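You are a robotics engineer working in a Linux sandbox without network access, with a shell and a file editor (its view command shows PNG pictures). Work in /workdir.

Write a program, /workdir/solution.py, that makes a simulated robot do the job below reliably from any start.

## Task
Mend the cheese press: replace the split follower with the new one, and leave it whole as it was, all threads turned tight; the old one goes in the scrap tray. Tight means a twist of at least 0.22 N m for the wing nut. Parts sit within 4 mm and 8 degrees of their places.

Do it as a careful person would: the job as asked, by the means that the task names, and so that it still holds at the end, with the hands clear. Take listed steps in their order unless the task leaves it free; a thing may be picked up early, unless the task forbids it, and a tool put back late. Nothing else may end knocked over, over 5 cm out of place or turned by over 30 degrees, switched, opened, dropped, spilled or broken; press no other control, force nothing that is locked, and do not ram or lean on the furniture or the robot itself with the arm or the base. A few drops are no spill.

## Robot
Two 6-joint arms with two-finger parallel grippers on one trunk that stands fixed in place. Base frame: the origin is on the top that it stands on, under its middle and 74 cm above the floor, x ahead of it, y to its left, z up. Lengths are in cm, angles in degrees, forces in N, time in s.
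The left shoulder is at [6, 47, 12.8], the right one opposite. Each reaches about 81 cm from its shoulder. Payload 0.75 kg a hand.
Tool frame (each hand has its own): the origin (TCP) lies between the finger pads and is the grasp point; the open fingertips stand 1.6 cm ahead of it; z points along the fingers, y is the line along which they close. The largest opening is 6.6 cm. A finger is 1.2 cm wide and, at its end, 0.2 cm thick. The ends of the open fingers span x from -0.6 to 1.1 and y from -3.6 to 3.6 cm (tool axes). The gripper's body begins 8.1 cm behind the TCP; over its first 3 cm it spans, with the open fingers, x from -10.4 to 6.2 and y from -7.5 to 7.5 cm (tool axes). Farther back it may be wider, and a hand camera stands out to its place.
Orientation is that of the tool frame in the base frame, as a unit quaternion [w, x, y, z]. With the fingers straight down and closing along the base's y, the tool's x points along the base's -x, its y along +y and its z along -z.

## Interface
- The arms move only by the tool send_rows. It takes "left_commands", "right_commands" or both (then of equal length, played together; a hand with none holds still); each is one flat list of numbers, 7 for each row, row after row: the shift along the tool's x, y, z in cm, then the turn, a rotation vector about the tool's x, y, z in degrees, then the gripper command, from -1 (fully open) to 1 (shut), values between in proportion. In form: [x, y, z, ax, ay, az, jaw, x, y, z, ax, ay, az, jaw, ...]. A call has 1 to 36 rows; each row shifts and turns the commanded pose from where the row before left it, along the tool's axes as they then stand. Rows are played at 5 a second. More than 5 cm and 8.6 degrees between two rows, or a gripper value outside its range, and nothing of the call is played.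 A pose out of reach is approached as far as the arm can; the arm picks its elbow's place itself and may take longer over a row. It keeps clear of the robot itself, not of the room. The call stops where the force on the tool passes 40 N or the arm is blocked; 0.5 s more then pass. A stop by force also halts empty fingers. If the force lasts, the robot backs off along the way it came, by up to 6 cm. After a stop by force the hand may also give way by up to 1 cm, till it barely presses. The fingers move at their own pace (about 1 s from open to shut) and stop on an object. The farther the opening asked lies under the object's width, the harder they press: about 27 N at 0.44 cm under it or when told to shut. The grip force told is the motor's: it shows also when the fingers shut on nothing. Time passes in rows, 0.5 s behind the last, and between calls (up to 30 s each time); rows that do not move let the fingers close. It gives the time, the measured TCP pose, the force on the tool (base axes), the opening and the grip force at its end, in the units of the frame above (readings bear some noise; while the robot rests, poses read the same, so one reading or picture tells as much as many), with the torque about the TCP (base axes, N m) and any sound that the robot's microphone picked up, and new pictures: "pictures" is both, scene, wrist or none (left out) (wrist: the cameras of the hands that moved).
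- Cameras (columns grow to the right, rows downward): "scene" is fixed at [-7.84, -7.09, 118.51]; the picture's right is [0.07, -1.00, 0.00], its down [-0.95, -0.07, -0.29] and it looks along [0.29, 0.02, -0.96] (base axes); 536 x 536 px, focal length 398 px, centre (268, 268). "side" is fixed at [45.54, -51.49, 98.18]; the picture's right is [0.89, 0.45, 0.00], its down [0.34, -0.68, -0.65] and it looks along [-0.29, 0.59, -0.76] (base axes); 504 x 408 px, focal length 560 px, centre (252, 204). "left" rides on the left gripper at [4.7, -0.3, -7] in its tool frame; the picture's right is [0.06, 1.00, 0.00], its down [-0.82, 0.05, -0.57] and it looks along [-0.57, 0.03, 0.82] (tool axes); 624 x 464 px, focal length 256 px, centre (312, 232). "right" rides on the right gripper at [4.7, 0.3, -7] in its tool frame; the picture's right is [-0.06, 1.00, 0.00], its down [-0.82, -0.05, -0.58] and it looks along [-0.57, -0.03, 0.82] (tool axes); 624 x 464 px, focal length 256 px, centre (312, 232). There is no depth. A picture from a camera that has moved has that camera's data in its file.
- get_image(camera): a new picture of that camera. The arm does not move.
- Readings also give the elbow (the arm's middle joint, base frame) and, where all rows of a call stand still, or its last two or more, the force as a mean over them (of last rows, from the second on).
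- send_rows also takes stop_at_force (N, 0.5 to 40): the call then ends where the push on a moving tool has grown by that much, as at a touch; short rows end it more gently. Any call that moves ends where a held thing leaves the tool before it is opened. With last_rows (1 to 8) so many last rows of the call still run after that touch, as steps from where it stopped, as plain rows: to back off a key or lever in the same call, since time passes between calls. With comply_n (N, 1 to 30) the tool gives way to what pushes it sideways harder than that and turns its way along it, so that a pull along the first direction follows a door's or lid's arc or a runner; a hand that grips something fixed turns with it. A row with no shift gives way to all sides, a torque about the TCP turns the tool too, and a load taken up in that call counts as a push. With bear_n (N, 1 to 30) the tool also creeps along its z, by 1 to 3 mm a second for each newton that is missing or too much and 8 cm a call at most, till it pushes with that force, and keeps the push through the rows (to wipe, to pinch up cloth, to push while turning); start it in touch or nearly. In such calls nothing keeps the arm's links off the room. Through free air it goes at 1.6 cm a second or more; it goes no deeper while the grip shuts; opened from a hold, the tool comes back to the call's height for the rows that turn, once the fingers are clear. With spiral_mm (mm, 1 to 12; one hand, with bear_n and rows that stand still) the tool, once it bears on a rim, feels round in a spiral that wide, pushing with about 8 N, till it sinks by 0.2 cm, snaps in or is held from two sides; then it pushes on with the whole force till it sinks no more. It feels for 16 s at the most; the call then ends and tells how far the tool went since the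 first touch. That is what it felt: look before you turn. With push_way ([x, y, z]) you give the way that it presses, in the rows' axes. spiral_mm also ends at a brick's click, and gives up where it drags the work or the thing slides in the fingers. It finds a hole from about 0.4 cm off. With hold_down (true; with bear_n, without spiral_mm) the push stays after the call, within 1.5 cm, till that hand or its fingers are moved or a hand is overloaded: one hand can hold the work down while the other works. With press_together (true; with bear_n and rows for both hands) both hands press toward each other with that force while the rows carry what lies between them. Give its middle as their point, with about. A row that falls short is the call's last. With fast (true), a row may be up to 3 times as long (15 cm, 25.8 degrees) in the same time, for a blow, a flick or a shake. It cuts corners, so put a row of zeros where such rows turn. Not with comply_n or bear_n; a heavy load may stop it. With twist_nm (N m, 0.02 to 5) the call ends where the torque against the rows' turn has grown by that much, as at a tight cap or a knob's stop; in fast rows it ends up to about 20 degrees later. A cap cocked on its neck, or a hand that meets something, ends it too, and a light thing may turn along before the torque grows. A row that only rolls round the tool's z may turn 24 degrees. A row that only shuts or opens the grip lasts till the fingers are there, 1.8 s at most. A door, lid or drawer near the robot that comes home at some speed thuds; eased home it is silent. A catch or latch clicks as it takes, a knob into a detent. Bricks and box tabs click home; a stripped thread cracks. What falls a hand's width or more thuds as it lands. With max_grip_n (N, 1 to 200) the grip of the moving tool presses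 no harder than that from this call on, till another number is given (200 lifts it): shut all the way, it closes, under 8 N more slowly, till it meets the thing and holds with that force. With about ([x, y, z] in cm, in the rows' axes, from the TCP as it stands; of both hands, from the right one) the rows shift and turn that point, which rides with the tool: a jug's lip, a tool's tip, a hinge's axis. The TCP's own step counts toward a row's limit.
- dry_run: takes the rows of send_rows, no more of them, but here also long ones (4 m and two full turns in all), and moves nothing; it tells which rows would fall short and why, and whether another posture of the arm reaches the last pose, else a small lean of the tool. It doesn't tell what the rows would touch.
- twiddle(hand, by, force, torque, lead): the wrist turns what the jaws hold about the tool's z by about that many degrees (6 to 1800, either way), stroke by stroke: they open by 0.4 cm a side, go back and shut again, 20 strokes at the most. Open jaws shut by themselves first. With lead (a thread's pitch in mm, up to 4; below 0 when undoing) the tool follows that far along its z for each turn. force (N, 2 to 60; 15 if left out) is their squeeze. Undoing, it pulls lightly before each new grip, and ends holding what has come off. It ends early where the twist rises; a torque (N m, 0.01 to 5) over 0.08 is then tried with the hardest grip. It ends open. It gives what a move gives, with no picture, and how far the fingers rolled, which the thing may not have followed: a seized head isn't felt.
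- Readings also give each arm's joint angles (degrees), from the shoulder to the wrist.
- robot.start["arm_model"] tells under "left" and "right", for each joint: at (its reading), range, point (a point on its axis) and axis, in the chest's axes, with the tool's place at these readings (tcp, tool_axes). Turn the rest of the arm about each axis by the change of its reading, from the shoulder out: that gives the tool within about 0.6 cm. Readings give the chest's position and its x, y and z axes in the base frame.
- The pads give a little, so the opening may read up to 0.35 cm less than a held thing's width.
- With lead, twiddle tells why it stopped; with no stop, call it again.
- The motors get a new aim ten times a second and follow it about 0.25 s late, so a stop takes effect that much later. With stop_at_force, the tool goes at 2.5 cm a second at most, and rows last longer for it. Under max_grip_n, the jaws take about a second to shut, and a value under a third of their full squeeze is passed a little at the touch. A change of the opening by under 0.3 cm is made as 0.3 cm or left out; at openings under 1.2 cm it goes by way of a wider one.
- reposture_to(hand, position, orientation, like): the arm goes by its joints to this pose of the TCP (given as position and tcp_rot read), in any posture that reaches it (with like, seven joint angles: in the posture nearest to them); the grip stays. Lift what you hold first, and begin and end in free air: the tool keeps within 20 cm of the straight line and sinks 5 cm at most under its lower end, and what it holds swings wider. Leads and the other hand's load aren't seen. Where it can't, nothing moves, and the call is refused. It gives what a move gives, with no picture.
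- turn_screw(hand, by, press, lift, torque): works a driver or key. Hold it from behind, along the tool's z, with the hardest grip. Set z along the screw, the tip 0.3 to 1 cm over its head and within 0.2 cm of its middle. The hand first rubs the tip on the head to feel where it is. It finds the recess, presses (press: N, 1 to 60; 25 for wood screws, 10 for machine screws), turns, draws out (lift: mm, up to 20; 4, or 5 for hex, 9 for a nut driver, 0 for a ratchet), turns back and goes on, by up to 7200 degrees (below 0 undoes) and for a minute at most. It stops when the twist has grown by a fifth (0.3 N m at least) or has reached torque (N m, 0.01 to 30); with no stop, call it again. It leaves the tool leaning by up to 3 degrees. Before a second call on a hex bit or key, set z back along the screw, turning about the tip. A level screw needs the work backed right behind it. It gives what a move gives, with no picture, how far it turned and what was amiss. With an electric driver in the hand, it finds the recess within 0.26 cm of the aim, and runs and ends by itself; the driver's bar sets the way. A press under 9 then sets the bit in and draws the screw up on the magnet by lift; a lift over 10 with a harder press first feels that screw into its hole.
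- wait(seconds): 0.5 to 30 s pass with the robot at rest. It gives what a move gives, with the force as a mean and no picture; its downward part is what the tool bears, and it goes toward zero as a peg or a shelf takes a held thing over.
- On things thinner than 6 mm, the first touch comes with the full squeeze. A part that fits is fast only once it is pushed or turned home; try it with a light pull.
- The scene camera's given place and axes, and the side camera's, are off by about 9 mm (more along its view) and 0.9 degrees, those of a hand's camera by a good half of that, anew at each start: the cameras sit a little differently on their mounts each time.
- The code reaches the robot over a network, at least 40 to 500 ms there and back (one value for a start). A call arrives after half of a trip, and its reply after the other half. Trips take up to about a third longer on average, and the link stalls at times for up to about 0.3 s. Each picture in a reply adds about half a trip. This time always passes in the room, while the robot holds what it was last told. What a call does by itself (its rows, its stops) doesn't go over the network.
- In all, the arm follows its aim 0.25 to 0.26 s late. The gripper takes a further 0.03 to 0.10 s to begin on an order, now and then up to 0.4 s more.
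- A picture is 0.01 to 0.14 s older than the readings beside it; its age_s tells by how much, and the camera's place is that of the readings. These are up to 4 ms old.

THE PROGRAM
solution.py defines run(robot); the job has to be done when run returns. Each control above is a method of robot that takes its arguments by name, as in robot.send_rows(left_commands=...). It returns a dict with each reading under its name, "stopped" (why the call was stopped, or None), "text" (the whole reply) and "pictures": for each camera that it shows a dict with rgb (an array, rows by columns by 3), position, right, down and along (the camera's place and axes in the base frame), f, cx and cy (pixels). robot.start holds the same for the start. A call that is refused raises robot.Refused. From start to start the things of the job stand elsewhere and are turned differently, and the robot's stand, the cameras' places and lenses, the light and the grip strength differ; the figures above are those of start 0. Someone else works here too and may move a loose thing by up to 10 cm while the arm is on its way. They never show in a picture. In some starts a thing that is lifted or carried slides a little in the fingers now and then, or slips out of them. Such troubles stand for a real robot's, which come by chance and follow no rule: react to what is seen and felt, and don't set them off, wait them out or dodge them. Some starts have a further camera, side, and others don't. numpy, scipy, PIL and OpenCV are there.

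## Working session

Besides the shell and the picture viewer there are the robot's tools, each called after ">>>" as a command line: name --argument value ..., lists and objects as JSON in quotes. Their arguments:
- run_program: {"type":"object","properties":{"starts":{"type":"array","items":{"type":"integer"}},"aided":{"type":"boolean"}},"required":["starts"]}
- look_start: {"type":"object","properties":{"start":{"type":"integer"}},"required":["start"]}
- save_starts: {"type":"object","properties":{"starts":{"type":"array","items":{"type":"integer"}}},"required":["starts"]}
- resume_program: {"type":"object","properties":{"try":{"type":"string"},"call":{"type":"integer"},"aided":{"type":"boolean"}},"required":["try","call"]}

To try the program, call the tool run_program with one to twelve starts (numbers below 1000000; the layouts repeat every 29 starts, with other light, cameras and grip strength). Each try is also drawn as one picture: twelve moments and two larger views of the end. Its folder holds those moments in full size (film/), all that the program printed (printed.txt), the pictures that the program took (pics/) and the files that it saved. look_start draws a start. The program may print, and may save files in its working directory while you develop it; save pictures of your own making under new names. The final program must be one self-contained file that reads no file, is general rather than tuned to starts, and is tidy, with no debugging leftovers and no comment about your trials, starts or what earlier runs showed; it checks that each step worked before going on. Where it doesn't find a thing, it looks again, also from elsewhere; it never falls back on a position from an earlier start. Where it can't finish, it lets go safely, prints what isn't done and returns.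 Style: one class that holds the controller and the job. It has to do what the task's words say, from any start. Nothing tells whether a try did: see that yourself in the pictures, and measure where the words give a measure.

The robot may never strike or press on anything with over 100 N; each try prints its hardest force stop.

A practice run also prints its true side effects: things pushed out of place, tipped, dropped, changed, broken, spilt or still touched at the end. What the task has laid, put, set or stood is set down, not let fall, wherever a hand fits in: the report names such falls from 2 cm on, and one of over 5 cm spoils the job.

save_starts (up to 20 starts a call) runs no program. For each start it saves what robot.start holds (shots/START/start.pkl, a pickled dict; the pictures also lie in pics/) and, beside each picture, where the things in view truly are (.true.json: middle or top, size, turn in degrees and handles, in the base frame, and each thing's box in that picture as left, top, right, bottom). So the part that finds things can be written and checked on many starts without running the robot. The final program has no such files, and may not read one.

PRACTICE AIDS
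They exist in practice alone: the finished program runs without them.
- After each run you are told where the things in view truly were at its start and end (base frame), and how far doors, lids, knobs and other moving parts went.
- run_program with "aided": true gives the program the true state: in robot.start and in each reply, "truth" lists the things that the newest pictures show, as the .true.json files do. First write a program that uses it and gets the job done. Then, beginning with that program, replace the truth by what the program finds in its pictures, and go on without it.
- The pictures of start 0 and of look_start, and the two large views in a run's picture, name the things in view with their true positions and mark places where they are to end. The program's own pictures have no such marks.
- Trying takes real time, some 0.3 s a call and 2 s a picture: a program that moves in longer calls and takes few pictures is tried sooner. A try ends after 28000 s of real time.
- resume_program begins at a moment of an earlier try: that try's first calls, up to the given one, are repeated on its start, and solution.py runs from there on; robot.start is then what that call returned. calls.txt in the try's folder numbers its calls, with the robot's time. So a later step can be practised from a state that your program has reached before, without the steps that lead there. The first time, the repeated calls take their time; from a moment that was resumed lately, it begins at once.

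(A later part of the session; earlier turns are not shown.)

>>> run_program --starts '[1001,1006,1008,1013,1015,1016,1018,1021,1023]' --aided true

```text
start 1001: the program ran to its end; ended at 1137 s after 631 calls; force stops 0; side effects: none; picture: runs/033_start1001/film.png
truly, at the start (base frame, cm): press base middle [11.2, 22.1, 9.3], turned 158.0 degrees; whey pan middle [11.2, 22.1, 3.8], turned 158.0 degrees; cheese mould middle [11.2, 22.1, 7.4], turned 158.0 degrees; new follower middle [25.2, -22.9, 1.6], turned -75.0 degrees; pusher block middle [11.2, 22.1, 12.7], turned 158.0 degrees; press bar middle [11.2, 22.1, 16.1], turned 158.0 degrees; wing nut middle [20.5, 18.4, 18.2], turned 158.0 degrees; wing nut middle [2.0, 25.9, 18.2], turned 158.0 degrees; split follower middle [11.2, 22.1, 10.5], turned 158.0 degrees; scrap top [4.0, -18.0, 0.4], turned 90.0 degrees
truly, at the end (base frame, cm): press base middle [11.4, 22.5, 9.3], turned 158.0 degrees; whey pan middle [11.4, 22.5, 3.8], turned 158.0 degrees; cheese mould middle [11.4, 22.5, 7.4], turned 158.0 degrees; new follower middle [11.3, 22.6, 10.5], turned -134.0 degrees; pusher block middle [11.3, 22.5, 12.7], turned 167.0 degrees; press bar middle [11.3, 22.6, 16.1], turned 158.0 degrees; wing nut middle [20.6, 18.7, 18.2], turned -68.0 degrees; wing nut middle [2.1, 26.3, 18.2], turned -150.0 degrees; split follower middle [4.1, -18.0, 2.0], turned -132.0 degrees; scrap top [4.0, -18.0, 0.4], turned 90.0 degrees

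start 1006: the program ran to its end; ended at 782 s after 329 calls; force stops 0; side effects: none; picture: runs/033_start1006/film.png
truly, at the start (base frame, cm): press base middle [15.8, 20.2, 9.3], turned 108.0 degrees; whey pan middle [15.8, 20.2, 3.8], turned 108.0 degrees; cheese mould middle [15.8, 20.2, 7.4], turned 108.0 degrees; new follower middle [20.1, -14.4, 1.6], turned -85.0 degrees; pusher block middle [15.8, 20.2, 12.7], turned 108.0 degrees; press bar middle [15.8, 20.2, 16.1], turned 108.0 degrees; wing nut middle [18.9, 10.7, 18.2], turned 108.0 degrees; wing nut middle [12.6, 29.7, 18.2], turned 108.0 degrees; split follower middle [15.8, 20.2, 10.5], turned 108.0 degrees; scrap top [4.0, -18.0, 0.4], turned 90.0 degrees
truly, at the end (base frame, cm): press base middle [15.8, 20.2, 9.3], turned 109.0 degrees; whey pan middle [15.8, 20.2, 3.8], turned 109.0 degrees; cheese mould middle [15.8, 20.2, 7.4], turned 109.0 degrees; new follower middle [20.1, -14.4, 1.6], turned -85.0 degrees; pusher block middle [-13.8, 28.0, 2.5], turned 45.0 degrees; press bar middle [-2.9, 23.2, 0.9], turned 105.0 degrees; wing nut middle [23.9, 40.0, 1.2], turned -15.0 degrees; wing nut middle [23.5, 48.1, 1.2], turned -29.0 degrees; split follower middle [22.6, -1.5, 1.6], turned 105.0 degrees; scrap top [4.0, -18.0, 0.4], turned 90.0 degrees

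start 1008: the program ran to its end; ended at 1203 s after 630 calls; force stops 0; side effects: none; picture: runs/033_start1008/film.png
truly, at the start (base frame, cm): press base middle [10.9, 26.2, 9.3], turned 32.0 degrees; whey pan middle [10.9, 26.2, 3.8], turned 32.0 degrees; cheese mould middle [10.9, 26.2, 7.4], turned 32.0 degrees; new follower middle [20.2, 4.0, 1.6], turned 87.0 degrees; pusher block middle [10.9, 26.2, 12.7], turned 32.0 degrees; press bar middle [10.9, 26.2, 16.1], turned 32.0 degrees; wing nut middle [2.5, 20.8, 18.2], turned 32.0 degrees; wing nut middle [19.4, 31.5, 18.2], turned 32.0 degrees; split follower middle [10.9, 26.2, 10.5], turned 32.0 degrees; scrap top [4.0, -18.0, 0.4], turned 90.0 degrees
truly, at the end (base frame, cm): press base middle [10.9, 26.3, 9.3], turned 32.0 degrees; whey pan middle [10.9, 26.2, 3.8], turned 32.0 degrees; cheese mould middle [10.9, 26.2, 7.4], turned 32.0 degrees; new follower middle [10.8, 26.2, 10.5], turned 12.0 degrees; pusher block middle [10.9, 26.2, 12.7], turned 133.0 degrees; press bar middle [10.8, 26.1, 16.1], turned 32.0 degrees; wing nut middle [2.4, 20.9, 18.2], turned 43.0 degrees; wing nut middle [19.3, 31.6, 18.2], turned 126.0 degrees; split follower middle [3.9, -18.1, 2.0], turned 89.0 degrees; scrap top [4.0, -18.0, 0.4], turned 90.0 degrees

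start 1013: the program ran to its end; ended at 843 s after 327 calls; force stops 0; side effects: cp split was dropped, not set down; picture: runs/033_start1013/film.png
truly, at the start (base frame, cm): press base middle [16.5, 8.0, 9.3], turned 87.0 degrees; whey pan middle [16.5, 8.0, 3.8], turned 87.0 degrees; cheese mould middle [16.5, 8.0, 7.4], turned 87.0 degrees; new follower middle [24.8, -16.6, 1.6], turned -14.0 degrees; pusher block middle [16.5, 8.0, 12.7], turned 87.0 degrees; press bar middle [16.5, 8.0, 16.1], turned 87.0 degrees; wing nut middle [15.9, -2.0, 18.2], turned 87.0 degrees; wing nut middle [17.1, 18.0, 18.2], turned 87.0 degrees; split follower middle [16.5, 8.0, 10.5], turned 87.0 degrees; scrap top [4.0, -18.0, 0.4], turned 90.0 degrees
truly, at the end (base frame, cm): press base middle [16.5, 8.0, 9.3], turned 87.0 degrees; whey pan middle [16.5, 7.7, 3.8], turned 88.0 degrees; cheese mould middle [16.1, 7.5, 7.4], turned 91.0 degrees; new follower middle [25.3, -17.5, 1.6], turned -11.0 degrees; pusher block middle [-5.8, 30.9, 2.5], turned 91.0 degrees; press bar middle [2.4, 24.9, 0.9], turned 31.0 degrees; wing nut middle [18.0, -27.9, 1.2], turned -135.0 degrees; wing nut middle [21.4, 32.3, 1.2], turned -60.0 degrees; split follower middle [17.6, -10.3, 1.6], turned 58.0 degrees; scrap top [4.0, -18.0, 0.4], turned 90.0 degrees

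start 1015: the program ran to its end; ended at 1105 s after 570 calls; force stops 0; side effects: none; picture: runs/033_start1015/film.png
truly, at the start (base frame, cm): press base middle [10.6, 21.1, 9.3], turned 28.0 degrees; whey pan middle [10.6, 21.1, 3.8], turned 28.0 degrees; cheese mould middle [10.6, 21.1, 7.4], turned 28.0 degrees; new follower middle [25.0, -5.3, 1.6], turned -116.0 degrees; pusher block middle [10.6, 21.1, 12.7], turned 28.0 degrees; press bar middle [10.6, 21.1, 16.1], turned 28.0 degrees; wing nut middle [1.8, 16.3, 18.2], turned 28.0 degrees; wing nut middle [19.4, 25.8, 18.2], turned 28.0 degrees; split follower middle [10.6, 21.1, 10.5], turned 28.0 degrees; scrap top [4.0, -18.0, 0.4], turned 90.0 degrees
truly, at the end (base frame, cm): press base middle [10.5, 21.2, 9.3], turned 28.0 degrees; whey pan middle [10.5, 21.2, 3.8], turned 28.0 degrees; cheese mould middle [10.5, 21.1, 7.4], turned 28.0 degrees; new follower middle [10.4, 21.1, 10.5], turned -161.0 degrees; pusher block middle [10.5, 21.1, 12.7], turned 45.0 degrees; press bar middle [10.5, 21.1, 16.1], turned 28.0 degrees; wing nut middle [1.7, 16.5, 18.2], turned 33.0 degrees; wing nut middle [19.3, 25.9, 18.2], turned 116.0 degrees; split follower middle [4.0, -18.2, 2.0], turned 165.0 degrees; scrap top [4.0, -18.0, 0.4], turned 90.0 degrees

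start 1016: the program ran to its end; ended at 1191 s after 626 calls; force stops 0; side effects: none; picture: runs/033_start1016/film.png
truly, at the start (base frame, cm): press base middle [19.6, 11.7, 9.3], turned 93.0 degrees; whey pan middle [19.6, 11.7, 3.8], turned 93.0 degrees; cheese mould middle [19.6, 11.7, 7.4], turned 93.0 degrees; new follower middle [21.8, -20.4, 1.6], turned 35.0 degrees; pusher block middle [19.6, 11.7, 12.7], turned 93.0 degrees; press bar middle [19.6, 11.7, 16.1], turned 93.0 degrees; wing nut middle [20.2, 1.7, 18.2], turned 93.0 degrees; wing nut middle [19.1, 21.6, 18.2], turned 93.0 degrees; split follower middle [19.6, 11.7, 10.5], turned 93.0 degrees; scrap top [4.0, -23.0, 0.4], turned 90.0 degrees
truly, at the end (base frame, cm): press base middle [19.6, 11.7, 9.3], turned 93.0 degrees; whey pan middle [19.6, 11.7, 3.8], turned 93.0 degrees; cheese mould middle [19.6, 11.7, 7.4], turned 93.0 degrees; new follower middle [19.7, 11.7, 10.5], turned -102.0 degrees; pusher block middle [19.6, 11.8, 12.7], turned 166.0 degrees; press bar middle [19.6, 11.8, 16.1], turned 93.0 degrees; wing nut middle [20.2, 1.7, 18.2], turned -144.0 degrees; wing nut middle [19.1, 21.7, 18.2], turned -105.0 degrees; split follower middle [4.0, -23.0, 2.0], turned 14.0 degrees; scrap top [4.0, -23.0, 0.4], turned 90.0 degrees

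start 1018: the program ran to its end; ended at 1297 s after 623 calls; force stops 0; side effects: none; picture: runs/033_start1018/film.png
truly, at the start (base frame, cm): press base middle [10.9, 21.6, 9.3], turned 127.0 degrees; whey pan middle [10.9, 21.6, 3.8], turned 127.0 degrees; cheese mould middle [10.9, 21.6, 7.4], turned 127.0 degrees; new follower middle [22.8, -19.0, 1.6], turned 49.0 degrees; pusher block middle [10.9, 21.6, 12.7], turned 127.0 degrees; press bar middle [10.9, 21.6, 16.1], turned 127.0 degrees; wing nut middle [16.9, 13.6, 18.2], turned 127.0 degrees; wing nut middle [4.9, 29.6, 18.2], turned 127.0 degrees; split follower middle [10.9, 21.6, 10.5], turned 127.0 degrees; scrap top [4.0, -18.0, 0.4], turned 90.0 degrees
truly, at the end (base frame, cm): press base middle [10.9, 21.7, 9.3], turned 126.0 degrees; whey pan middle [10.9, 21.7, 3.8], turned 126.0 degrees; cheese mould middle [10.9, 21.7, 7.4], turned 126.0 degrees; new follower middle [10.9, 21.7, 10.5], turned -27.0 degrees; pusher block middle [10.9, 21.8, 12.7], turned 116.0 degrees; press bar middle [11.0, 21.6, 16.1], turned 127.0 degrees; wing nut middle [16.8, 13.7, 18.2], turned -66.0 degrees; wing nut middle [5.0, 29.8, 18.2], turned -139.0 degrees; split follower middle [4.0, -18.0, 2.0], turned 120.0 degrees; scrap top [4.0, -18.0, 0.4], turned 90.0 degrees

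start 1021: the program ran to its end; ended at 1280 s after 595 calls; force stops 0; side effects: none; picture: runs/033_start1021/film.png
truly, at the start (base frame, cm): press base middle [17.7, 16.9, 9.3], turned 68.0 degrees; whey pan middle [17.7, 16.9, 3.8], turned 68.0 degrees; cheese mould middle [17.7, 16.9, 7.4], turned 68.0 degrees; new follower middle [29.3, -27.5, 1.6], turned 134.0 degrees; pusher block middle [17.7, 16.9, 12.7], turned 68.0 degrees; press bar middle [17.7, 16.9, 16.1], turned 68.0 degrees; wing nut middle [13.9, 7.6, 18.2], turned 68.0 degrees; wing nut middle [21.5, 26.2, 18.2], turned 68.0 degrees; split follower middle [17.7, 16.9, 10.5], turned 68.0 degrees; scrap top [9.0, -23.0, 0.4], turned 90.0 degrees
truly, at the end (base frame, cm): press base middle [17.6, 17.0, 9.3], turned 68.0 degrees; whey pan middle [17.6, 17.0, 3.8], turned 68.0 degrees; cheese mould middle [17.6, 16.9, 7.4], turned 68.0 degrees; new follower middle [17.7, 16.9, 10.5], turned 13.0 degrees; pusher block middle [17.6, 16.9, 12.7], turned 89.0 degrees; press bar middle [17.7, 16.9, 16.1], turned 68.0 degrees; wing nut middle [13.8, 7.7, 18.2], turned -111.0 degrees; wing nut middle [21.4, 26.2, 18.2], turned 128.0 degrees; split follower middle [9.0, -23.0, 2.0], turned 105.0 degrees; scrap top [9.0, -23.0, 0.4], turned 90.0 degrees; scrap tray middle [9.0, -23.0, 1.3], turned 90.0 degrees

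start 1023: the program ran to its end; ended at 1073 s after 578 calls; force stops 0; side effects: none; picture: runs/033_start1023/film.png
truly, at the start (base frame, cm): press base middle [9.8, 20.5, 9.3], turned 26.0 degrees; whey pan middle [9.8, 20.5, 3.8], turned 26.0 degrees; cheese mould middle [9.8, 20.5, 7.4], turned 26.0 degrees; new follower middle [20.4, -2.0, 1.6], turned 10.0 degrees; pusher block middle [9.8, 20.5, 12.7], turned 26.0 degrees; press bar middle [9.8, 20.5, 16.1], turned 26.0 degrees; wing nut middle [0.7, 16.2, 18.2], turned 26.0 degrees; wing nut middle [18.8, 24.8, 18.2], turned 26.0 degrees; split follower middle [9.8, 20.5, 10.5], turned 26.0 degrees; scrap top [4.0, -18.0, 0.4], turned 90.0 degrees
truly, at the end (base frame, cm): press base middle [9.7, 20.7, 9.3], turned 25.0 degrees; whey pan middle [9.7, 20.7, 3.8], turned 25.0 degrees; cheese mould middle [9.7, 20.6, 7.4], turned 25.0 degrees; new follower middle [9.7, 20.7, 10.5], turned -66.0 degrees; pusher block middle [9.7, 20.6, 12.7], turned 31.0 degrees; press bar middle [9.7, 20.6, 16.1], turned 25.0 degrees; wing nut middle [0.6, 16.4, 18.2], turned 111.0 degrees; wing nut middle [18.7, 24.9, 18.2], turned 106.0 degrees; split follower middle [3.4, -19.3, 2.0], turned 136.0 degrees; scrap top [4.0, -18.0, 0.4], turned 90.0 degrees
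```

```bash
cd /workdir; ls; wc -l src/*; cat src/a_head.py src/b_model.py
```

```text
dev
pics
runs
shots
solution.py
src
src_bak_012
src_bak_013
src_bak_016
src_bak_019
src_bak_020
src_bak_030
src_bak_031
src_bak_032
start0
  386 src/a_head.py
  167 src/b_model.py
  226 src/c_see.py
  206 src/d_map.py
  144 src/e_move.py
  360 src/f_job.py
 1489 total
"""Mend the cheese press: swap its split follower for the new one.

The wing nuts, the bar and the pusher block are set down on the table, the
split follower goes into the scrap tray, and the press is built up again round
the new one.

Arms, cameras and parts form one model with a common Kalman filter. Each picture
corrects it: the model's outlines are fitted to the edges seen. That yields the
parts' places, how they sit in the fingers, and the errors of the arms' joints
and the cameras' mounts. Lengths are in cm; poses are 4 x 4 matrices.
"""
import itertools
import operator
from collections import defaultdict, namedtuple
from contextlib import suppress
from functools import lru_cache, partial
from types import SimpleNamespace

import cv2
import numpy as np
from scipy import ndimage
from scipy.spatial import ConvexHull
from scipy.spatial.transform import Rotation

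DEG = np.pi / 180
inv = np.linalg.inv
norm = np.linalg.norm
first = operator.itemgetter(0)

# The robot.
HANDS = ("left", "right")
JOINTS = [0, 1, 3, 4, 5, 6]  # which of the seven readings are real joints
STICTION = np.array([0.15, 0.6, 0.36, 0.14, 0.16, 0.17]) * DEG  # how far each joint trails its aim
JOINT_ERROR = np.array([0.8, 0.6, 0.8, 2.5, 2.5, 2.5]) * DEG
ROLL_LIMIT = 172.0
FULL_OPENING = 6.6
FINGERTIP = np.array([0.42, 0.0, 1.62])  # middle of the fingertips in the tool frame
LINK_LENGTH, LINK_RADIUS = 30.3, 3.0  # upper arm and forearm
HAND_LENGTH = 20.0  # wrist to TCP
WRIST_REACH = 58.6  # shoulder to wrist with the elbow still bent
HAND_OUTLINE = np.array([(x, side * y, z) for side in (1, -1) for x, y, z in (
    (6.2, 1, -7), (3, 4, -6), (3, 7.5, -6), (-3, 7.5, -6), (-3, 4, -6), (-7, 2.2, -8), (-10.6, 2.2, -8))])
HAND_CORE = np.array([(0, y, -9) for y in (-4.5, -1.5, 1.5, 4.5)] + [(3.2, 0, -10), (-4, 0, -11), (-7.6, 0, -11)])
FINGER_OUTLINE = np.array([(0.4, side * y, z) for side in (1, -1) for y, z in ((4, 0.4), (6, -3))])
FINGERS_DOWN = np.diag([-1.0, 1.0, -1.0, 1.0])
REST = np.array([24.0, 0.0, 19.0])  # an idle hand's place, from its shoulder
MAST_FOOT, MAST_LEAN, MAST_RADIUS = (0, 0, 8.3), (0, -20 * DEG, 0), 2.2  # the trunk's camera mast
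SHOULDER_RADIUS = 10.7  # a hand can't come nearer to the column under a shoulder
CONTACT_FORCE = 14.0  # N; more than the joints' friction feigns

# The way of working.
ATTEMPTS = 6  # at each step of the job
BOARD_HEIGHTS, BOARD_DEPTH = (12, 27), 10  # allowed for the leaning leaflet, at its foot and this far behind that
CIRCLE = range(0, 360, 15)  # the headings considered
LEANS = (0, 7, 14, 21, 31, -14, -31)  # of the hand, to reach farther or to keep off something
SWING, BANK = 31, 38  # how far the hand leans to right a toppled block, and the bar
OVERVIEW, CLOSE_UP = 28, 13  # the fingertips' height when looking over the table, and at a part
QUARTERS = [(22, 22), (22, -22), (-12, 22), (-12, -22)]  # of the table, searched one by one

# The press. Its x runs along the bar; a part's origin is the middle of its foot.
NUTS = ("first nut", "second nut")
FOLLOWERS = ("split follower", "new follower")
SEATS = {
    "pan": (0, 0, 3.0), "mould": (0, 0, 3.4), "split follower": (0, 0, 9.0),
    "new follower": (0, 0, 9.0), "block": (0, 0, 10.2), "bar": (0, 0, 15.2),
    "first nut": (10, 0, 17.0), "second nut": (-10, 0, 17.0),
}
TOLERANCE = 0.4  # how far a part may sit from its place
STUD_TOP = 18.5
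TRAY_FLOOR = 0.4
THREAD_PITCH, THREAD_TURNS = 0.125, 6.0
TIGHT_TORQUE, JAM_TORQUE = 0.36, 0.9  # N m

# Colours (RGB) in a picture exposed for the table top.
COLOURS = {
    "table": (200, 140, 85), "pale": (285, 240, 170), "wood": (232, 162, 92),
    "white": (280, 258, 228), "steel": (215, 198, 170), "dark": (100, 80, 60),
    "hole": (95, 62, 38), "brass": (160, 112, 40), "red": (205, 62, 52),
    "black": (38, 34, 30), "grey": (172, 133, 96), "beech": (265, 190, 112),
}
SHADES = np.array([0.0, -0.24, -0.75])  # log brightness of a top, a flank and a bore
CHANNELS = np.array([[0.4, 0.4, 0.4], [4, -4, 0], [0, 3, -3]], np.float32).T  # brightness and two hues
SEEN, FOUND, SURE = 0.3, 0.42, 0.6  # shares of an outline that a picture has to show

# A thing in a picture: the share of its outline that was found, its place, and the whole model for that.
Match = namedtuple("Match", "share point model")
Hold = namedtuple("Hold", "hand heading lean tilts cost")


class Setback(Exception):
    """A step went wrong in a way that another go may put right."""


class Unfinished(Exception):
    """The job can't be completed."""


# --------------------------------------------------------------------- poses

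def rigid(shift=(0, 0, 0), turn=(0, 0, 0)):
    pose = np.eye(4)
    pose[:3, :3] = cv2.Rodrigues(np.array(turn, float))[0]
    pose[:3, 3] = shift
    return pose


def upright(point, yaw=0.0):
    return rigid(point, (0, 0, yaw * DEG))


def tipped(angle, height):
    return rigid((0, 0, height), (angle * DEG, 0, 0))


def carry(pose, points):
    return np.asarray(points, float) @ pose[:3, :3].T + pose[:3, 3]


def unit(vectors):
    return vectors / (norm(vectors, axis=-1, keepdims=True) + 1e-12)


def wrap(angle, period=360.0):
    return (angle + period / 2) % period - period / 2


def bearing(vector):
    return np.arctan2(vector[1], vector[0]) / DEG


def yaw_of(pose):
    return bearing(pose[:2, 0])


def tilt_of(pose):
    return np.arccos(np.clip(pose[2, 2], -1, 1)) / DEG


def turn_of(pose):
    return Rotation.from_matrix(pose[:3, :3]).as_rotvec()


def adjoint(pose):
    """Maps a small shift and turn in the pose's own axes to a twist in the base frame."""
    axes = pose[:3, :3]
    return np.block([[axes, np.cross(pose[:3, 3], axes.T).T], [np.zeros((3, 3)), axes]])


def spread(shift, turn):
    """Standard deviations of a pose, from cm and degrees (one number or three each)."""
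    return np.r_[np.broadcast_to(shift, 3), np.broadcast_to(turn, 3) * DEG]


def lattice(*axes):
    return np.stack(np.meshgrid(*axes, indexing="ij"), -1).reshape(-1, len(axes)).astype(float)


def steps(extent, step):
    """Evenly spaced values from -extent to extent."""
    return np.arange(-int(extent / step), int(extent / step) + 1) * step


def shortfall(value, wanted):
    return np.maximum(wanted - value, 0)


def raised(pose, height):
    return rigid((0, 0, height)) @ pose


def stance(point, heading, lean=0.0, bank=0.0):
    """The tool's pose with the fingertips at a point, its camera looking along `heading`."""
    return upright(point, heading) @ rigid(turn=(bank * DEG, -lean * DEG, 0)) @ FINGERS_DOWN @ rigid(-FINGERTIP)


def to_polar(shoulder, pose):
    """A tool's pose as radius, azimuth, height, roll and two angles of tilt."""
    offset = pose[:2, 3] - shoulder[:2]
    local = inv(upright(pose[:3, 3], bearing(offset))) @ pose @ FINGERS_DOWN
    tilt = unit(np.cross((0, 0, 1), local[:3, 2])) * tilt_of(local)
    return np.r_[norm(offset), bearing(offset), pose[2, 3], yaw_of(rigid(turn=-tilt * DEG) @ local), tilt[:2]]


def from_polar(shoulder, polar):
    radius, azimuth, height, roll, *tilt = polar
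    return (upright((*shoulder[:2], 0), azimuth) @ rigid((radius, 0, height), np.r_[tilt, 0] * DEG)
            @ upright((0, 0, 0), roll) @ FINGERS_DOWN)


MAP_CORNER, MAP_SHAPE = np.array([-40, -67, 0]), (105, 135, 50)  # the workspace, in cells of 1 cm
MAP_POINTS = MAP_CORNER + lattice(range(MAP_SHAPE[0]), range(MAP_SHAPE[1]), [0])


def look_up(chart, points):
    """A flat or solid map's values at these points."""
    cells = np.moveaxis(points - MAP_CORNER, -1, 0)[:chart.ndim]
    return ndimage.map_coordinates(chart, cells, order=1, mode="nearest")


# -------------------------------------------------------------------- solids

def prism(colour, corners, traced=True):
    """A convex solid. Only the outlines of traced solids are sought in pictures."""
    corners = np.array(corners, float)
    planes = np.unique(ConvexHull(corners).equations.round(6), axis=0)
    on = abs(corners @ planes[:, :3].T + planes[:, 3]) < 1e-4
    lines = [(corners[i], corners[j]) for i, j in itertools.combinations(range(len(corners)), 2)
             if (on[i] & on[j]).sum() > 1]
    return SimpleNamespace(colour=colour, traced=traced, planes=planes, lines=lines)


def box(colour, x, y, z, traced=True):
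    return prism(colour, lattice(x, y, z), traced)


def drum(colour, radius, z, bore=0.0, at=(0, 0), traced=True):
    """An upright cylinder or tube."""
    return SimpleNamespace(colour=colour, traced=traced, planes=None, radius=radius, bore=bore,
                           z=np.array(z, float), at=np.array(at, float))


def finger_solids(opening):
    end = [(0.94, 0, 1.62), (-0.1, 0, 1.62), (0.94, 0.05, 1.62), (-0.1, 0.05, 1.62)]
    waist = [(1.48, 0.18, -1), (-0.9, 0.18, -1), (1.48, 1.1, -1), (-0.9, 1.1, -1)]
    root = [(2.6, 0.3, -5), (-2.3, 0.3, -5), (3.1, 4.5, -5), (-2.3, 4.5, -5)]
    return [prism("black", [(x, side * (opening / 2 + y), z) for x, y, z in corners], traced)
            for side in (1, -1) for corners, traced in ((end + waist, True), (waist + root, False))]


WING = [(0.62, 0.5), (0.62, 1.25), (1.5, 2.35), (1.85, 2.5), (2.2, 2.15), (2.1, 1.5), (1.3, 0.65)]
NUT = [drum("brass", 0.9, (0, 1.2), 0.43)] + [
    prism("brass", [(side * x, y, z) for x, z in WING for y in (-0.2, 0.2)]) for side in (1, -1)]
SOLIDS = {
    "mast": [drum("black", MAST_RADIUS, (0, 60), traced=False), drum("black", 7, (53, 63), at=(6, 0), traced=False)],
    "stand": [drum("black", 4.8, (0, 8), traced=False)]
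    + [drum("black", radius, (0, height), at=(6, y), traced=False)
       for radius, height in ((10.5, 1), (7.5, 8), (5, 17)) for y in (47, -47)]
    + [box("black", (-14.5, 6), (y - 5.5, y + 5.5), (0, 7), traced=False) for y in (47, -47)],
    "tray": [box("red", (-7.7, 7.7), (-7.7, 7.7), (0, TRAY_FLOOR), traced=False)]
    + [box("red", *sides, (0, 2.5)) for wall in ((-7.95, -7.7), (7.7, 7.95))
       for sides in itertools.permutations((wall, (-7.4, 7.4)))],
    "base": [box("pale", (-12.5, 12.5), (-8, 8), (0, 2.9))]
    + [drum("hole", 0.35, (3, 3.9), at=at) for at in lattice((-5.07, 5.07), (-5.07, 5.07))]
    + [drum("steel", 0.4, (3, STUD_TOP - 0.08), at=(x, 0)) for x in (-10, 10)],
    "pan": [drum("steel", 6.6, (0, 1.6), 6.2), drum("dark", 6.2, (0, 0.4), traced=False)],
    "mould": [drum("white", 5.6, (0, 8), 5.2), drum("dark", 5.2, (0, 5.5), traced=False),
              drum("pale", 4.9, (0, 5.6), traced=False)],
    "split follower": [drum("grey", 5, (0, 1.2)), drum("grey", 1, (1.2, 3.1), traced=False)],
    "new follower": [drum("pale", 5, (0, 1.2)), drum("pale", 1, (1.2, 3.1), traced=False)],
    "block": [drum("wood", 2.42, (0.15, 4.97)), drum("hole", 1.2, (0.13, 0.16))],
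    "bar": [box("beech", (-12.2, 12.2), (-1.59, 1.59), (0, 1.8))]
    + [drum("hole", 0.6, (1.79, 1.81), at=(x, 0)) for x in (-10, 10)],
    "first nut": NUT,
    "second nut": NUT,
}

# How the parts are handled. tips: the fingertips' height over the foot; width: what they grip;
# opening: how wide they come; entry: the height at which the foot enters the press.
# After a fall, a part may lean across and along its length by its tilts, or lie in a toppled pose.
PARTS = {
    **dict.fromkeys(NUTS, SimpleNamespace(
        length=4.4, breadth=1.8, height=2.5, round=False, tips=0.3, width=1.8, opening=4.4,
        entry=STUD_TOP, tilts=None, toppled=[])),
    **dict.fromkeys(FOLLOWERS, SimpleNamespace(
        length=10, breadth=10, height=3.1, round=True, tips=1.6, width=2.0, opening=5.0,
        entry=11.4, tilts=(10, 10), toppled=[])),
    "bar": SimpleNamespace(
        length=24.4, breadth=3.2, height=1.8, round=False, tips=0.35, width=3.2, opening=5.6,
        entry=STUD_TOP, tilts=(0.02, 6), toppled=[tipped(90, 1.6)]),
    "block": SimpleNamespace(
        length=4.8, breadth=4.8, height=5.0, round=True, tips=3.0, width=4.8, opening=FULL_OPENING,
        entry=12.1, tilts=None, toppled=[tipped(90, 2.42), tipped(179.5, 5)]),
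}
LENGTHS = {"base": 25, "tray": 16, **{name: part.length for name, part in PARTS.items()}}
SYMMETRIES = {"tray": 90, **dict.fromkeys(("base", "bar", *NUTS), 180)}  # the rest are round
TONES = np.log(np.array(list(COLOURS.values())) + 15.0)


def strike(solid, origin, ways, up):
    """Where rays first meet a solid: the distance, and the face as an index into SHADES."""
    if solid.planes is not None:
        facing = ways @ solid.planes[:, :3].T + 1e-12
        cuts = -(solid.planes[:, :3] @ origin + solid.planes[:, 3]) / facing
        entries = np.where(facing < 0, cuts, -np.inf)
        near, far = entries.max(1), np.where(facing > 0, cuts, np.inf).min(1)
        face = (solid.planes[entries.argmax(1), :3] @ up < 0.6).astype(int)
    else:
        offset = origin[:2] - solid.at
        flat = (ways[:, :2] ** 2).sum(1) + 1e-12
        middle = -ways[:, :2] @ offset / flat
        outer, inner = (np.sqrt(np.maximum(middle ** 2 - (offset @ offset - r * r) / flat, 0))
                        for r in (solid.radius, solid.bore))
        ends = (solid.z[:, None] - origin[2]) / (ways[:, 2] + 1e-12)
        near, far = np.maximum(ends.min(0), middle - outer), np.minimum(ends.max(0), middle + outer)
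        in_bore = abs(near - middle) < inner
        face = np.where(in_bore, 2, (near == ends.min(0)) == (abs(up[2]) < 0.6))
        near = np.where(in_bore, middle + inner, near)
    return np.where((near < far) & (near > 0), near, np.inf), face


def outline(solid, eye, spacing):
    """Points and tangents on a solid's edges and flanks, `spacing` radians apart as seen from `eye`."""
    points, tangents = [], []
    if solid.planes is not None:
        lines = solid.lines
    else:
        lines = []
        offset = eye[:2] - solid.at
        if norm(offset) > solid.radius:
            for side in (1, -1):
                angle = bearing(offset) * DEG + side * np.arccos(solid.radius / norm(offset))
                foot = solid.at + solid.radius * np.array([np.cos(angle), np.sin(angle)])
                lines.append([np.r_[foot, z] for z in solid.z])
        for radius, z in zip((solid.radius, solid.radius, solid.bore), solid.z[[0, 1, 1]]):
            if radius:
                count = np.clip(2 * np.pi * radius / spacing / norm(np.r_[offset, eye[2] - z]), 8, 90)
                angle = np.linspace(0, 2 * np.pi, int(count), endpoint=False)
                cos, sin = np.cos(angle), np.sin(angle)
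                points.append(np.c_[solid.at + radius * np.c_[cos, sin], np.full_like(cos, z)])
                tangents.append(np.c_[-sin, cos, np.zeros_like(cos)])
    for a, b in lines:
        count = int(np.clip(norm(unit(b - eye) - unit(a - eye)) / spacing, 1, 40))
        points.append(a + (np.arange(count)[:, None] + 0.5) / count * (b - a))
        tangents.append(np.tile(unit(b - a), (count, 1)))
    return np.vstack(points), np.vstack(tangents)


# ------------------------------------------------------------------ pictures

def camera_pose(picture):
    axes = np.array([picture["right"], picture["down"], picture["along"]]).T
    return rigid(picture["position"], Rotation.from_matrix(axes).as_rotvec())


def make_view(camera, picture):
    image = cv2.GaussianBlur(np.asarray(picture["rgb"], np.float32), (0, 0), 0.8) + 15
    return SimpleNamespace(eye=camera + " eye", image=image, tones=np.log(image), focal=picture["f"],
                           centre=np.array([picture["cx"], picture["cy"]]) - 0.5,
                           size=np.array(image.shape[1::-1]))


def sample(image, pixels):
    """The image's colours at an (n, m, 2) array of pixels."""
    return cv2.remap(image, pixels.astype(np.float32), None, cv2.INTER_LINEAR,
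                     borderMode=cv2.BORDER_REPLICATE)


def morph(mask, change, size):
    return cv2.morphologyEx(mask, change, np.ones((size, size), np.uint8))


def inside(view, pixels, margin=4):
    return ((pixels > margin) & (pixels < view.size - 1 - margin)).all(-1)


def subset(edges, keep):
    return SimpleNamespace(**{key: value[keep] for key, value in vars(edges).items()})


def nearest_edges(view, edges, reach):
    """Seeks across each outline point, within its `reach` in pixels, the step in colour that
    the model expects. Returns the distances in pixels and weights, 0 where there is none."""
    along = steps(reach.max() + 2.5, 0.5)
    line = np.sqrt(sample(view.image, edges.pixel[:, None] + along[:, None] * edges.normal[:, None]))
    change = 2 * (line[:, 4:] - line[:, :-4]) / line.mean(1, keepdims=True)
    rise = np.maximum(*((change * unit(edges.step + side * edges.light)[:, None]).sum(2) for side in (1, -1)))
    along, before, peak, after = along[3:-3], rise[:, :-2], rise[:, 1:-1], rise[:, 2:]
    expected, hue = 0.5 * norm(edges.step, axis=1)[:, None], 0.6 * (edges.step @ CHANNELS[:, 1:])[:, None]
    misfit = norm(2 * np.log(line[:, 6:] / line[:, :-6]) @ CHANNELS[:, 1:] - hue, axis=2)
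    found = (peak >= before) & (peak >= after) & (peak > 0.03 + 0.12 * expected) & (abs(along) < reach[:, None])
    doubt = (along / reach[:, None]) ** 2 + (misfit / (0.1 + 0.6 * norm(hue, axis=2))) ** 2
    best = np.arange(len(reach)), (found * np.minimum(peak, 1.5 * expected) * np.exp(-doubt)).argmax(1)
    curve = np.maximum(2 * peak[best] - before[best] - after[best], 1e-6)
    distance = along[best[1]] + 0.25 * (after[best] - before[best]) / curve
    return np.where(found[best], distance, 0), found[best] * np.minimum(peak[best] / 0.3, 1)


def likeness(view, edges, pixels, gap):
    """How well the picture shows the outline at each of many places (n, points, 2), up to 1."""
    ahead = sample(view.tones, pixels + gap * edges.normal)
    behind = sample(view.tones, pixels - gap * edges.normal)
    seen, expected = (ahead - behind) @ CHANNELS, edges.step @ CHANNELS
    agreement = 2 * (seen * expected).sum(2) / ((seen ** 2).sum(2) + (expected ** 2).sum(1))
    return (np.maximum(agreement, 0) ** 2 * inside(view, pixels)).mean(1)


class PressMender:
    """The controller and the job."""

    def __init__(self, robot):
        self.robot = robot
        start = robot.start
        chest = np.eye(4)
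        chest[:3, :3], chest[:3, 3] = np.array(start["chest axes"]).T, start["chest position"]
        self.arms = {hand: self.describe_arm(start["arm_model"][hand], chest) for hand in HANDS}
        names = [hand + tail for hand in HANDS for tail in (" arm", "", " eye")] + ["scene eye", *SOLIDS]
        self.nodes = {name: SimpleNamespace(parent=None, local=np.eye(4), solids=[],
                                            slot=slice(6 * i, 6 * i + 6))
                      for i, name in enumerate(names)}
        self.covariance = 1e-10 * np.eye(6 * len(names))
        self.table = np.zeros(MAP_SHAPE[:2], bool)
        self.clutter = np.zeros(MAP_SHAPE[:2])  # how high unknown things may stand
        self.spots = {}  # places on the table kept free for parts
        self.lost = set()  # things that have to be found again
        self.fallen = set()  # parts that fell and haven't been picked up since
        self.hand = HANDS[0]  # the one that moved last
        self.targets = []  # where to put the held part, in the order to be tried
        self.misses = []  # grasps that have failed on the part to be taken
        self.turns = dict.fromkeys(NUTS, 0.0)  # how far each nut is backed off
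        self.read(start)
        self.place("stand", None, np.eye(4), spread(0.01, 0.01))
        self.place("mast", "stand", rigid(MAST_FOOT, MAST_LEAN), spread(0.01, 0.01))
        self.place("scene eye", None, camera_pose(start["pictures"]["scene"]), spread((1, 1, 2), 0.8))
        for hand in HANDS:
            mount = inv(self.pose(hand + " arm")) @ camera_pose(start["pictures"][hand])
            self.loosen(hand + " arm", JOINT_ERROR)
            self.place(hand, hand + " arm", np.eye(4), spread(0.08, 0.2))
            self.place(hand + " eye", hand, mount, spread(0.6, 0.35))

    # ------------------------------------------------------------ kinematics

    @staticmethod
    def describe_arm(model, chest):
        tool = rigid(model["tcp"], Rotation.from_matrix(np.array(model["tool_axes"]).T).as_rotvec())
        points = carry(chest, np.array(model["point"])[JOINTS])
        rest = np.array(model["at"])[JOINTS] * DEG
        return SimpleNamespace(
            points=points, axes=unit(np.array(model["axis"])[JOINTS] @ chest[:3, :3].T), rest=rest,
            tool=chest @ tool, shoulder=points[1], angles=rest, errors=np.zeros(6), lag=np.zeros(6),
            jaw=-1.0, opening=FULL_OPENING, force=np.zeros(3))

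    def forward(self, hand, angles):
        """The tool's pose at these joint angles, and each joint's twist in the base frame."""
        arm = self.arms[hand]
        pose, axes, points = np.eye(4), [], []
        for axis, point, angle in zip(arm.axes, arm.points, angles - arm.rest):
            axes.append(pose[:3, :3] @ axis)
            points.append(carry(pose, point))
            joint = rigid(turn=axis * angle)
            joint[:3, 3] = point - joint[:3, :3] @ point
            pose = pose @ joint
        return pose @ arm.tool, np.c_[np.cross(points, axes), axes].T

    def inverse(self, hand, goal, angles):
        """The joint angles near `angles` that give the tool this pose."""
        for _ in range(12):
            pose, twists = self.forward(hand, angles)
            gap = inv(pose) @ goal
            change = np.linalg.lstsq(twists, adjoint(pose) @ np.r_[gap[:3, 3], turn_of(gap)], rcond=1e-5)[0]
            angles = angles + np.clip(change, -0.2, 0.2)
            if abs(change).max() < 1e-4:
                break
        return angles

    def read(self, reply):
        for hand, arm in self.arms.items():
            w, x, y, z = reply[hand + "_tcp_rot"]
            pose = rigid(reply[hand + "_position"], Rotation.from_quat([x, y, z, w]).as_rotvec())
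            angles = np.array(reply[hand + "_joint angles"])[JOINTS] * DEG
            angles = (angles + self.inverse(hand, pose, angles)) / 2
            # What the joint errors don't explain holds only near the posture where it was seen.
            kept = np.exp(-norm((angles - arm.angles) / np.array([25, 25, 25, 25, 25, 90]) / DEG))
            tool = self.nodes[hand]
            tool.local = rigid(kept * tool.local[:3, 3], kept * turn_of(tool.local))
            self.covariance[tool.slot] *= kept
            self.covariance[:, tool.slot] *= kept
            self.loosen(hand, np.sqrt(1 - kept ** 2) * spread(0.08, 0.2))
            self.loosen(hand + " arm", np.sqrt(1 - kept ** 2) * JOINT_ERROR / 25)
            arm.lag = arm.lag + arm.angles - angles
            arm.angles, arm.opening = angles, reply[hand + "_gripper_width"]
            arm.force = np.array(reply[hand + "_wrist_force"])
        return reply

    # ------------------------------------------------------------- the model

    def pose(self, name):
        """Where a hand, camera or part truly is, as far as known."""
        if name is None:
            return np.eye(4)
        if name.endswith(" arm"):
            arm = self.arms[name.split()[0]]
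            return self.forward(name.split()[0], arm.angles + arm.errors)[0]
        return self.pose(self.nodes[name].parent) @ self.nodes[name].local

    def position(self, name):
        return self.pose(name)[:3, 3]

    def sensitivity(self, name):
        """A node's twist in the base frame for a change in each of the filter's states."""
        if name is None:
            return np.zeros((6, len(self.covariance)))
        node = self.nodes[name]
        twists = self.sensitivity(node.parent)
        if name.endswith(" arm"):
            arm = self.arms[name.split()[0]]
            twists[:, node.slot] = self.forward(name.split()[0], arm.angles + arm.errors)[1]
        else:
            twists[:, node.slot] = adjoint(self.pose(name))
        return twists

    def family(self, name):
        """A node and all that rides on it."""
        return [name] + [member for child, node in self.nodes.items() if node.parent == name
                         for member in self.family(child)]

    def loosen(self, name, deviations):
        """Adds to a node's uncertainty; for things, along their length, across it and upward."""
        slot, pose = self.nodes[name].slot, self.pose(name) if name in SOLIDS else np.eye(4)
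        axes = np.kron(np.eye(2), (upright((0, 0, 0), -yaw_of(pose)) @ pose)[:3, :3])
        self.covariance[slot, slot] += axes.T @ np.diag(deviations ** 2) @ axes

    def place(self, name, parent, local, deviations):
        """Sets a node anew, forgetting what was known of it."""
        node = self.nodes[name]
        node.parent, node.local, node.solids = parent, local, SOLIDS.get(name, [])
        self.covariance[node.slot] = self.covariance[:, node.slot] = 0
        self.loosen(name, deviations)

    def hand_on(self, name, parent, deviations):
        """Lets a part ride on another parent from where it now is."""
        node, pose = self.nodes[name], self.pose(name)
        change = np.eye(len(self.covariance))
        change[node.slot] = inv(adjoint(pose)) @ (self.sensitivity(name) - self.sensitivity(parent))
        self.covariance = change @ self.covariance @ change.T
        node.parent, node.local = parent, inv(self.pose(parent)) @ pose
        self.loosen(name, deviations)

    def correct(self, change):
        for name, node in self.nodes.items():
            if name.endswith(" arm"):
                arm = self.arms[name.split()[0]]
                arm.errors = arm.errors + change[node.slot]
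            else:
                node.local = node.local @ rigid(change[node.slot][:3], change[node.slot][3:])

    def assume(self, name, local, deviations):
        """Tells the filter how a part must sit on its parent, and how strictly in each direction."""
        node = self.nodes[name]
        gap = inv(node.local) @ local
        gain = self.covariance[:, node.slot] @ inv(self.covariance[node.slot, node.slot] + np.diag(deviations ** 2))
        self.correct(gain @ np.r_[gap[:3, 3], turn_of(gap)])
        self.covariance = self.covariance - gain @ self.covariance[node.slot]

    def snapshot(self):
        return ([vars(item).copy() for item in (*self.nodes.values(), *self.arms.values())],
                self.covariance.copy())

    def restore(self, snapshot):
        for item, fields in zip((*self.nodes.values(), *self.arms.values()), snapshot[0]):
            vars(item).update(fields)
        self.covariance = snapshot[1].copy()
```

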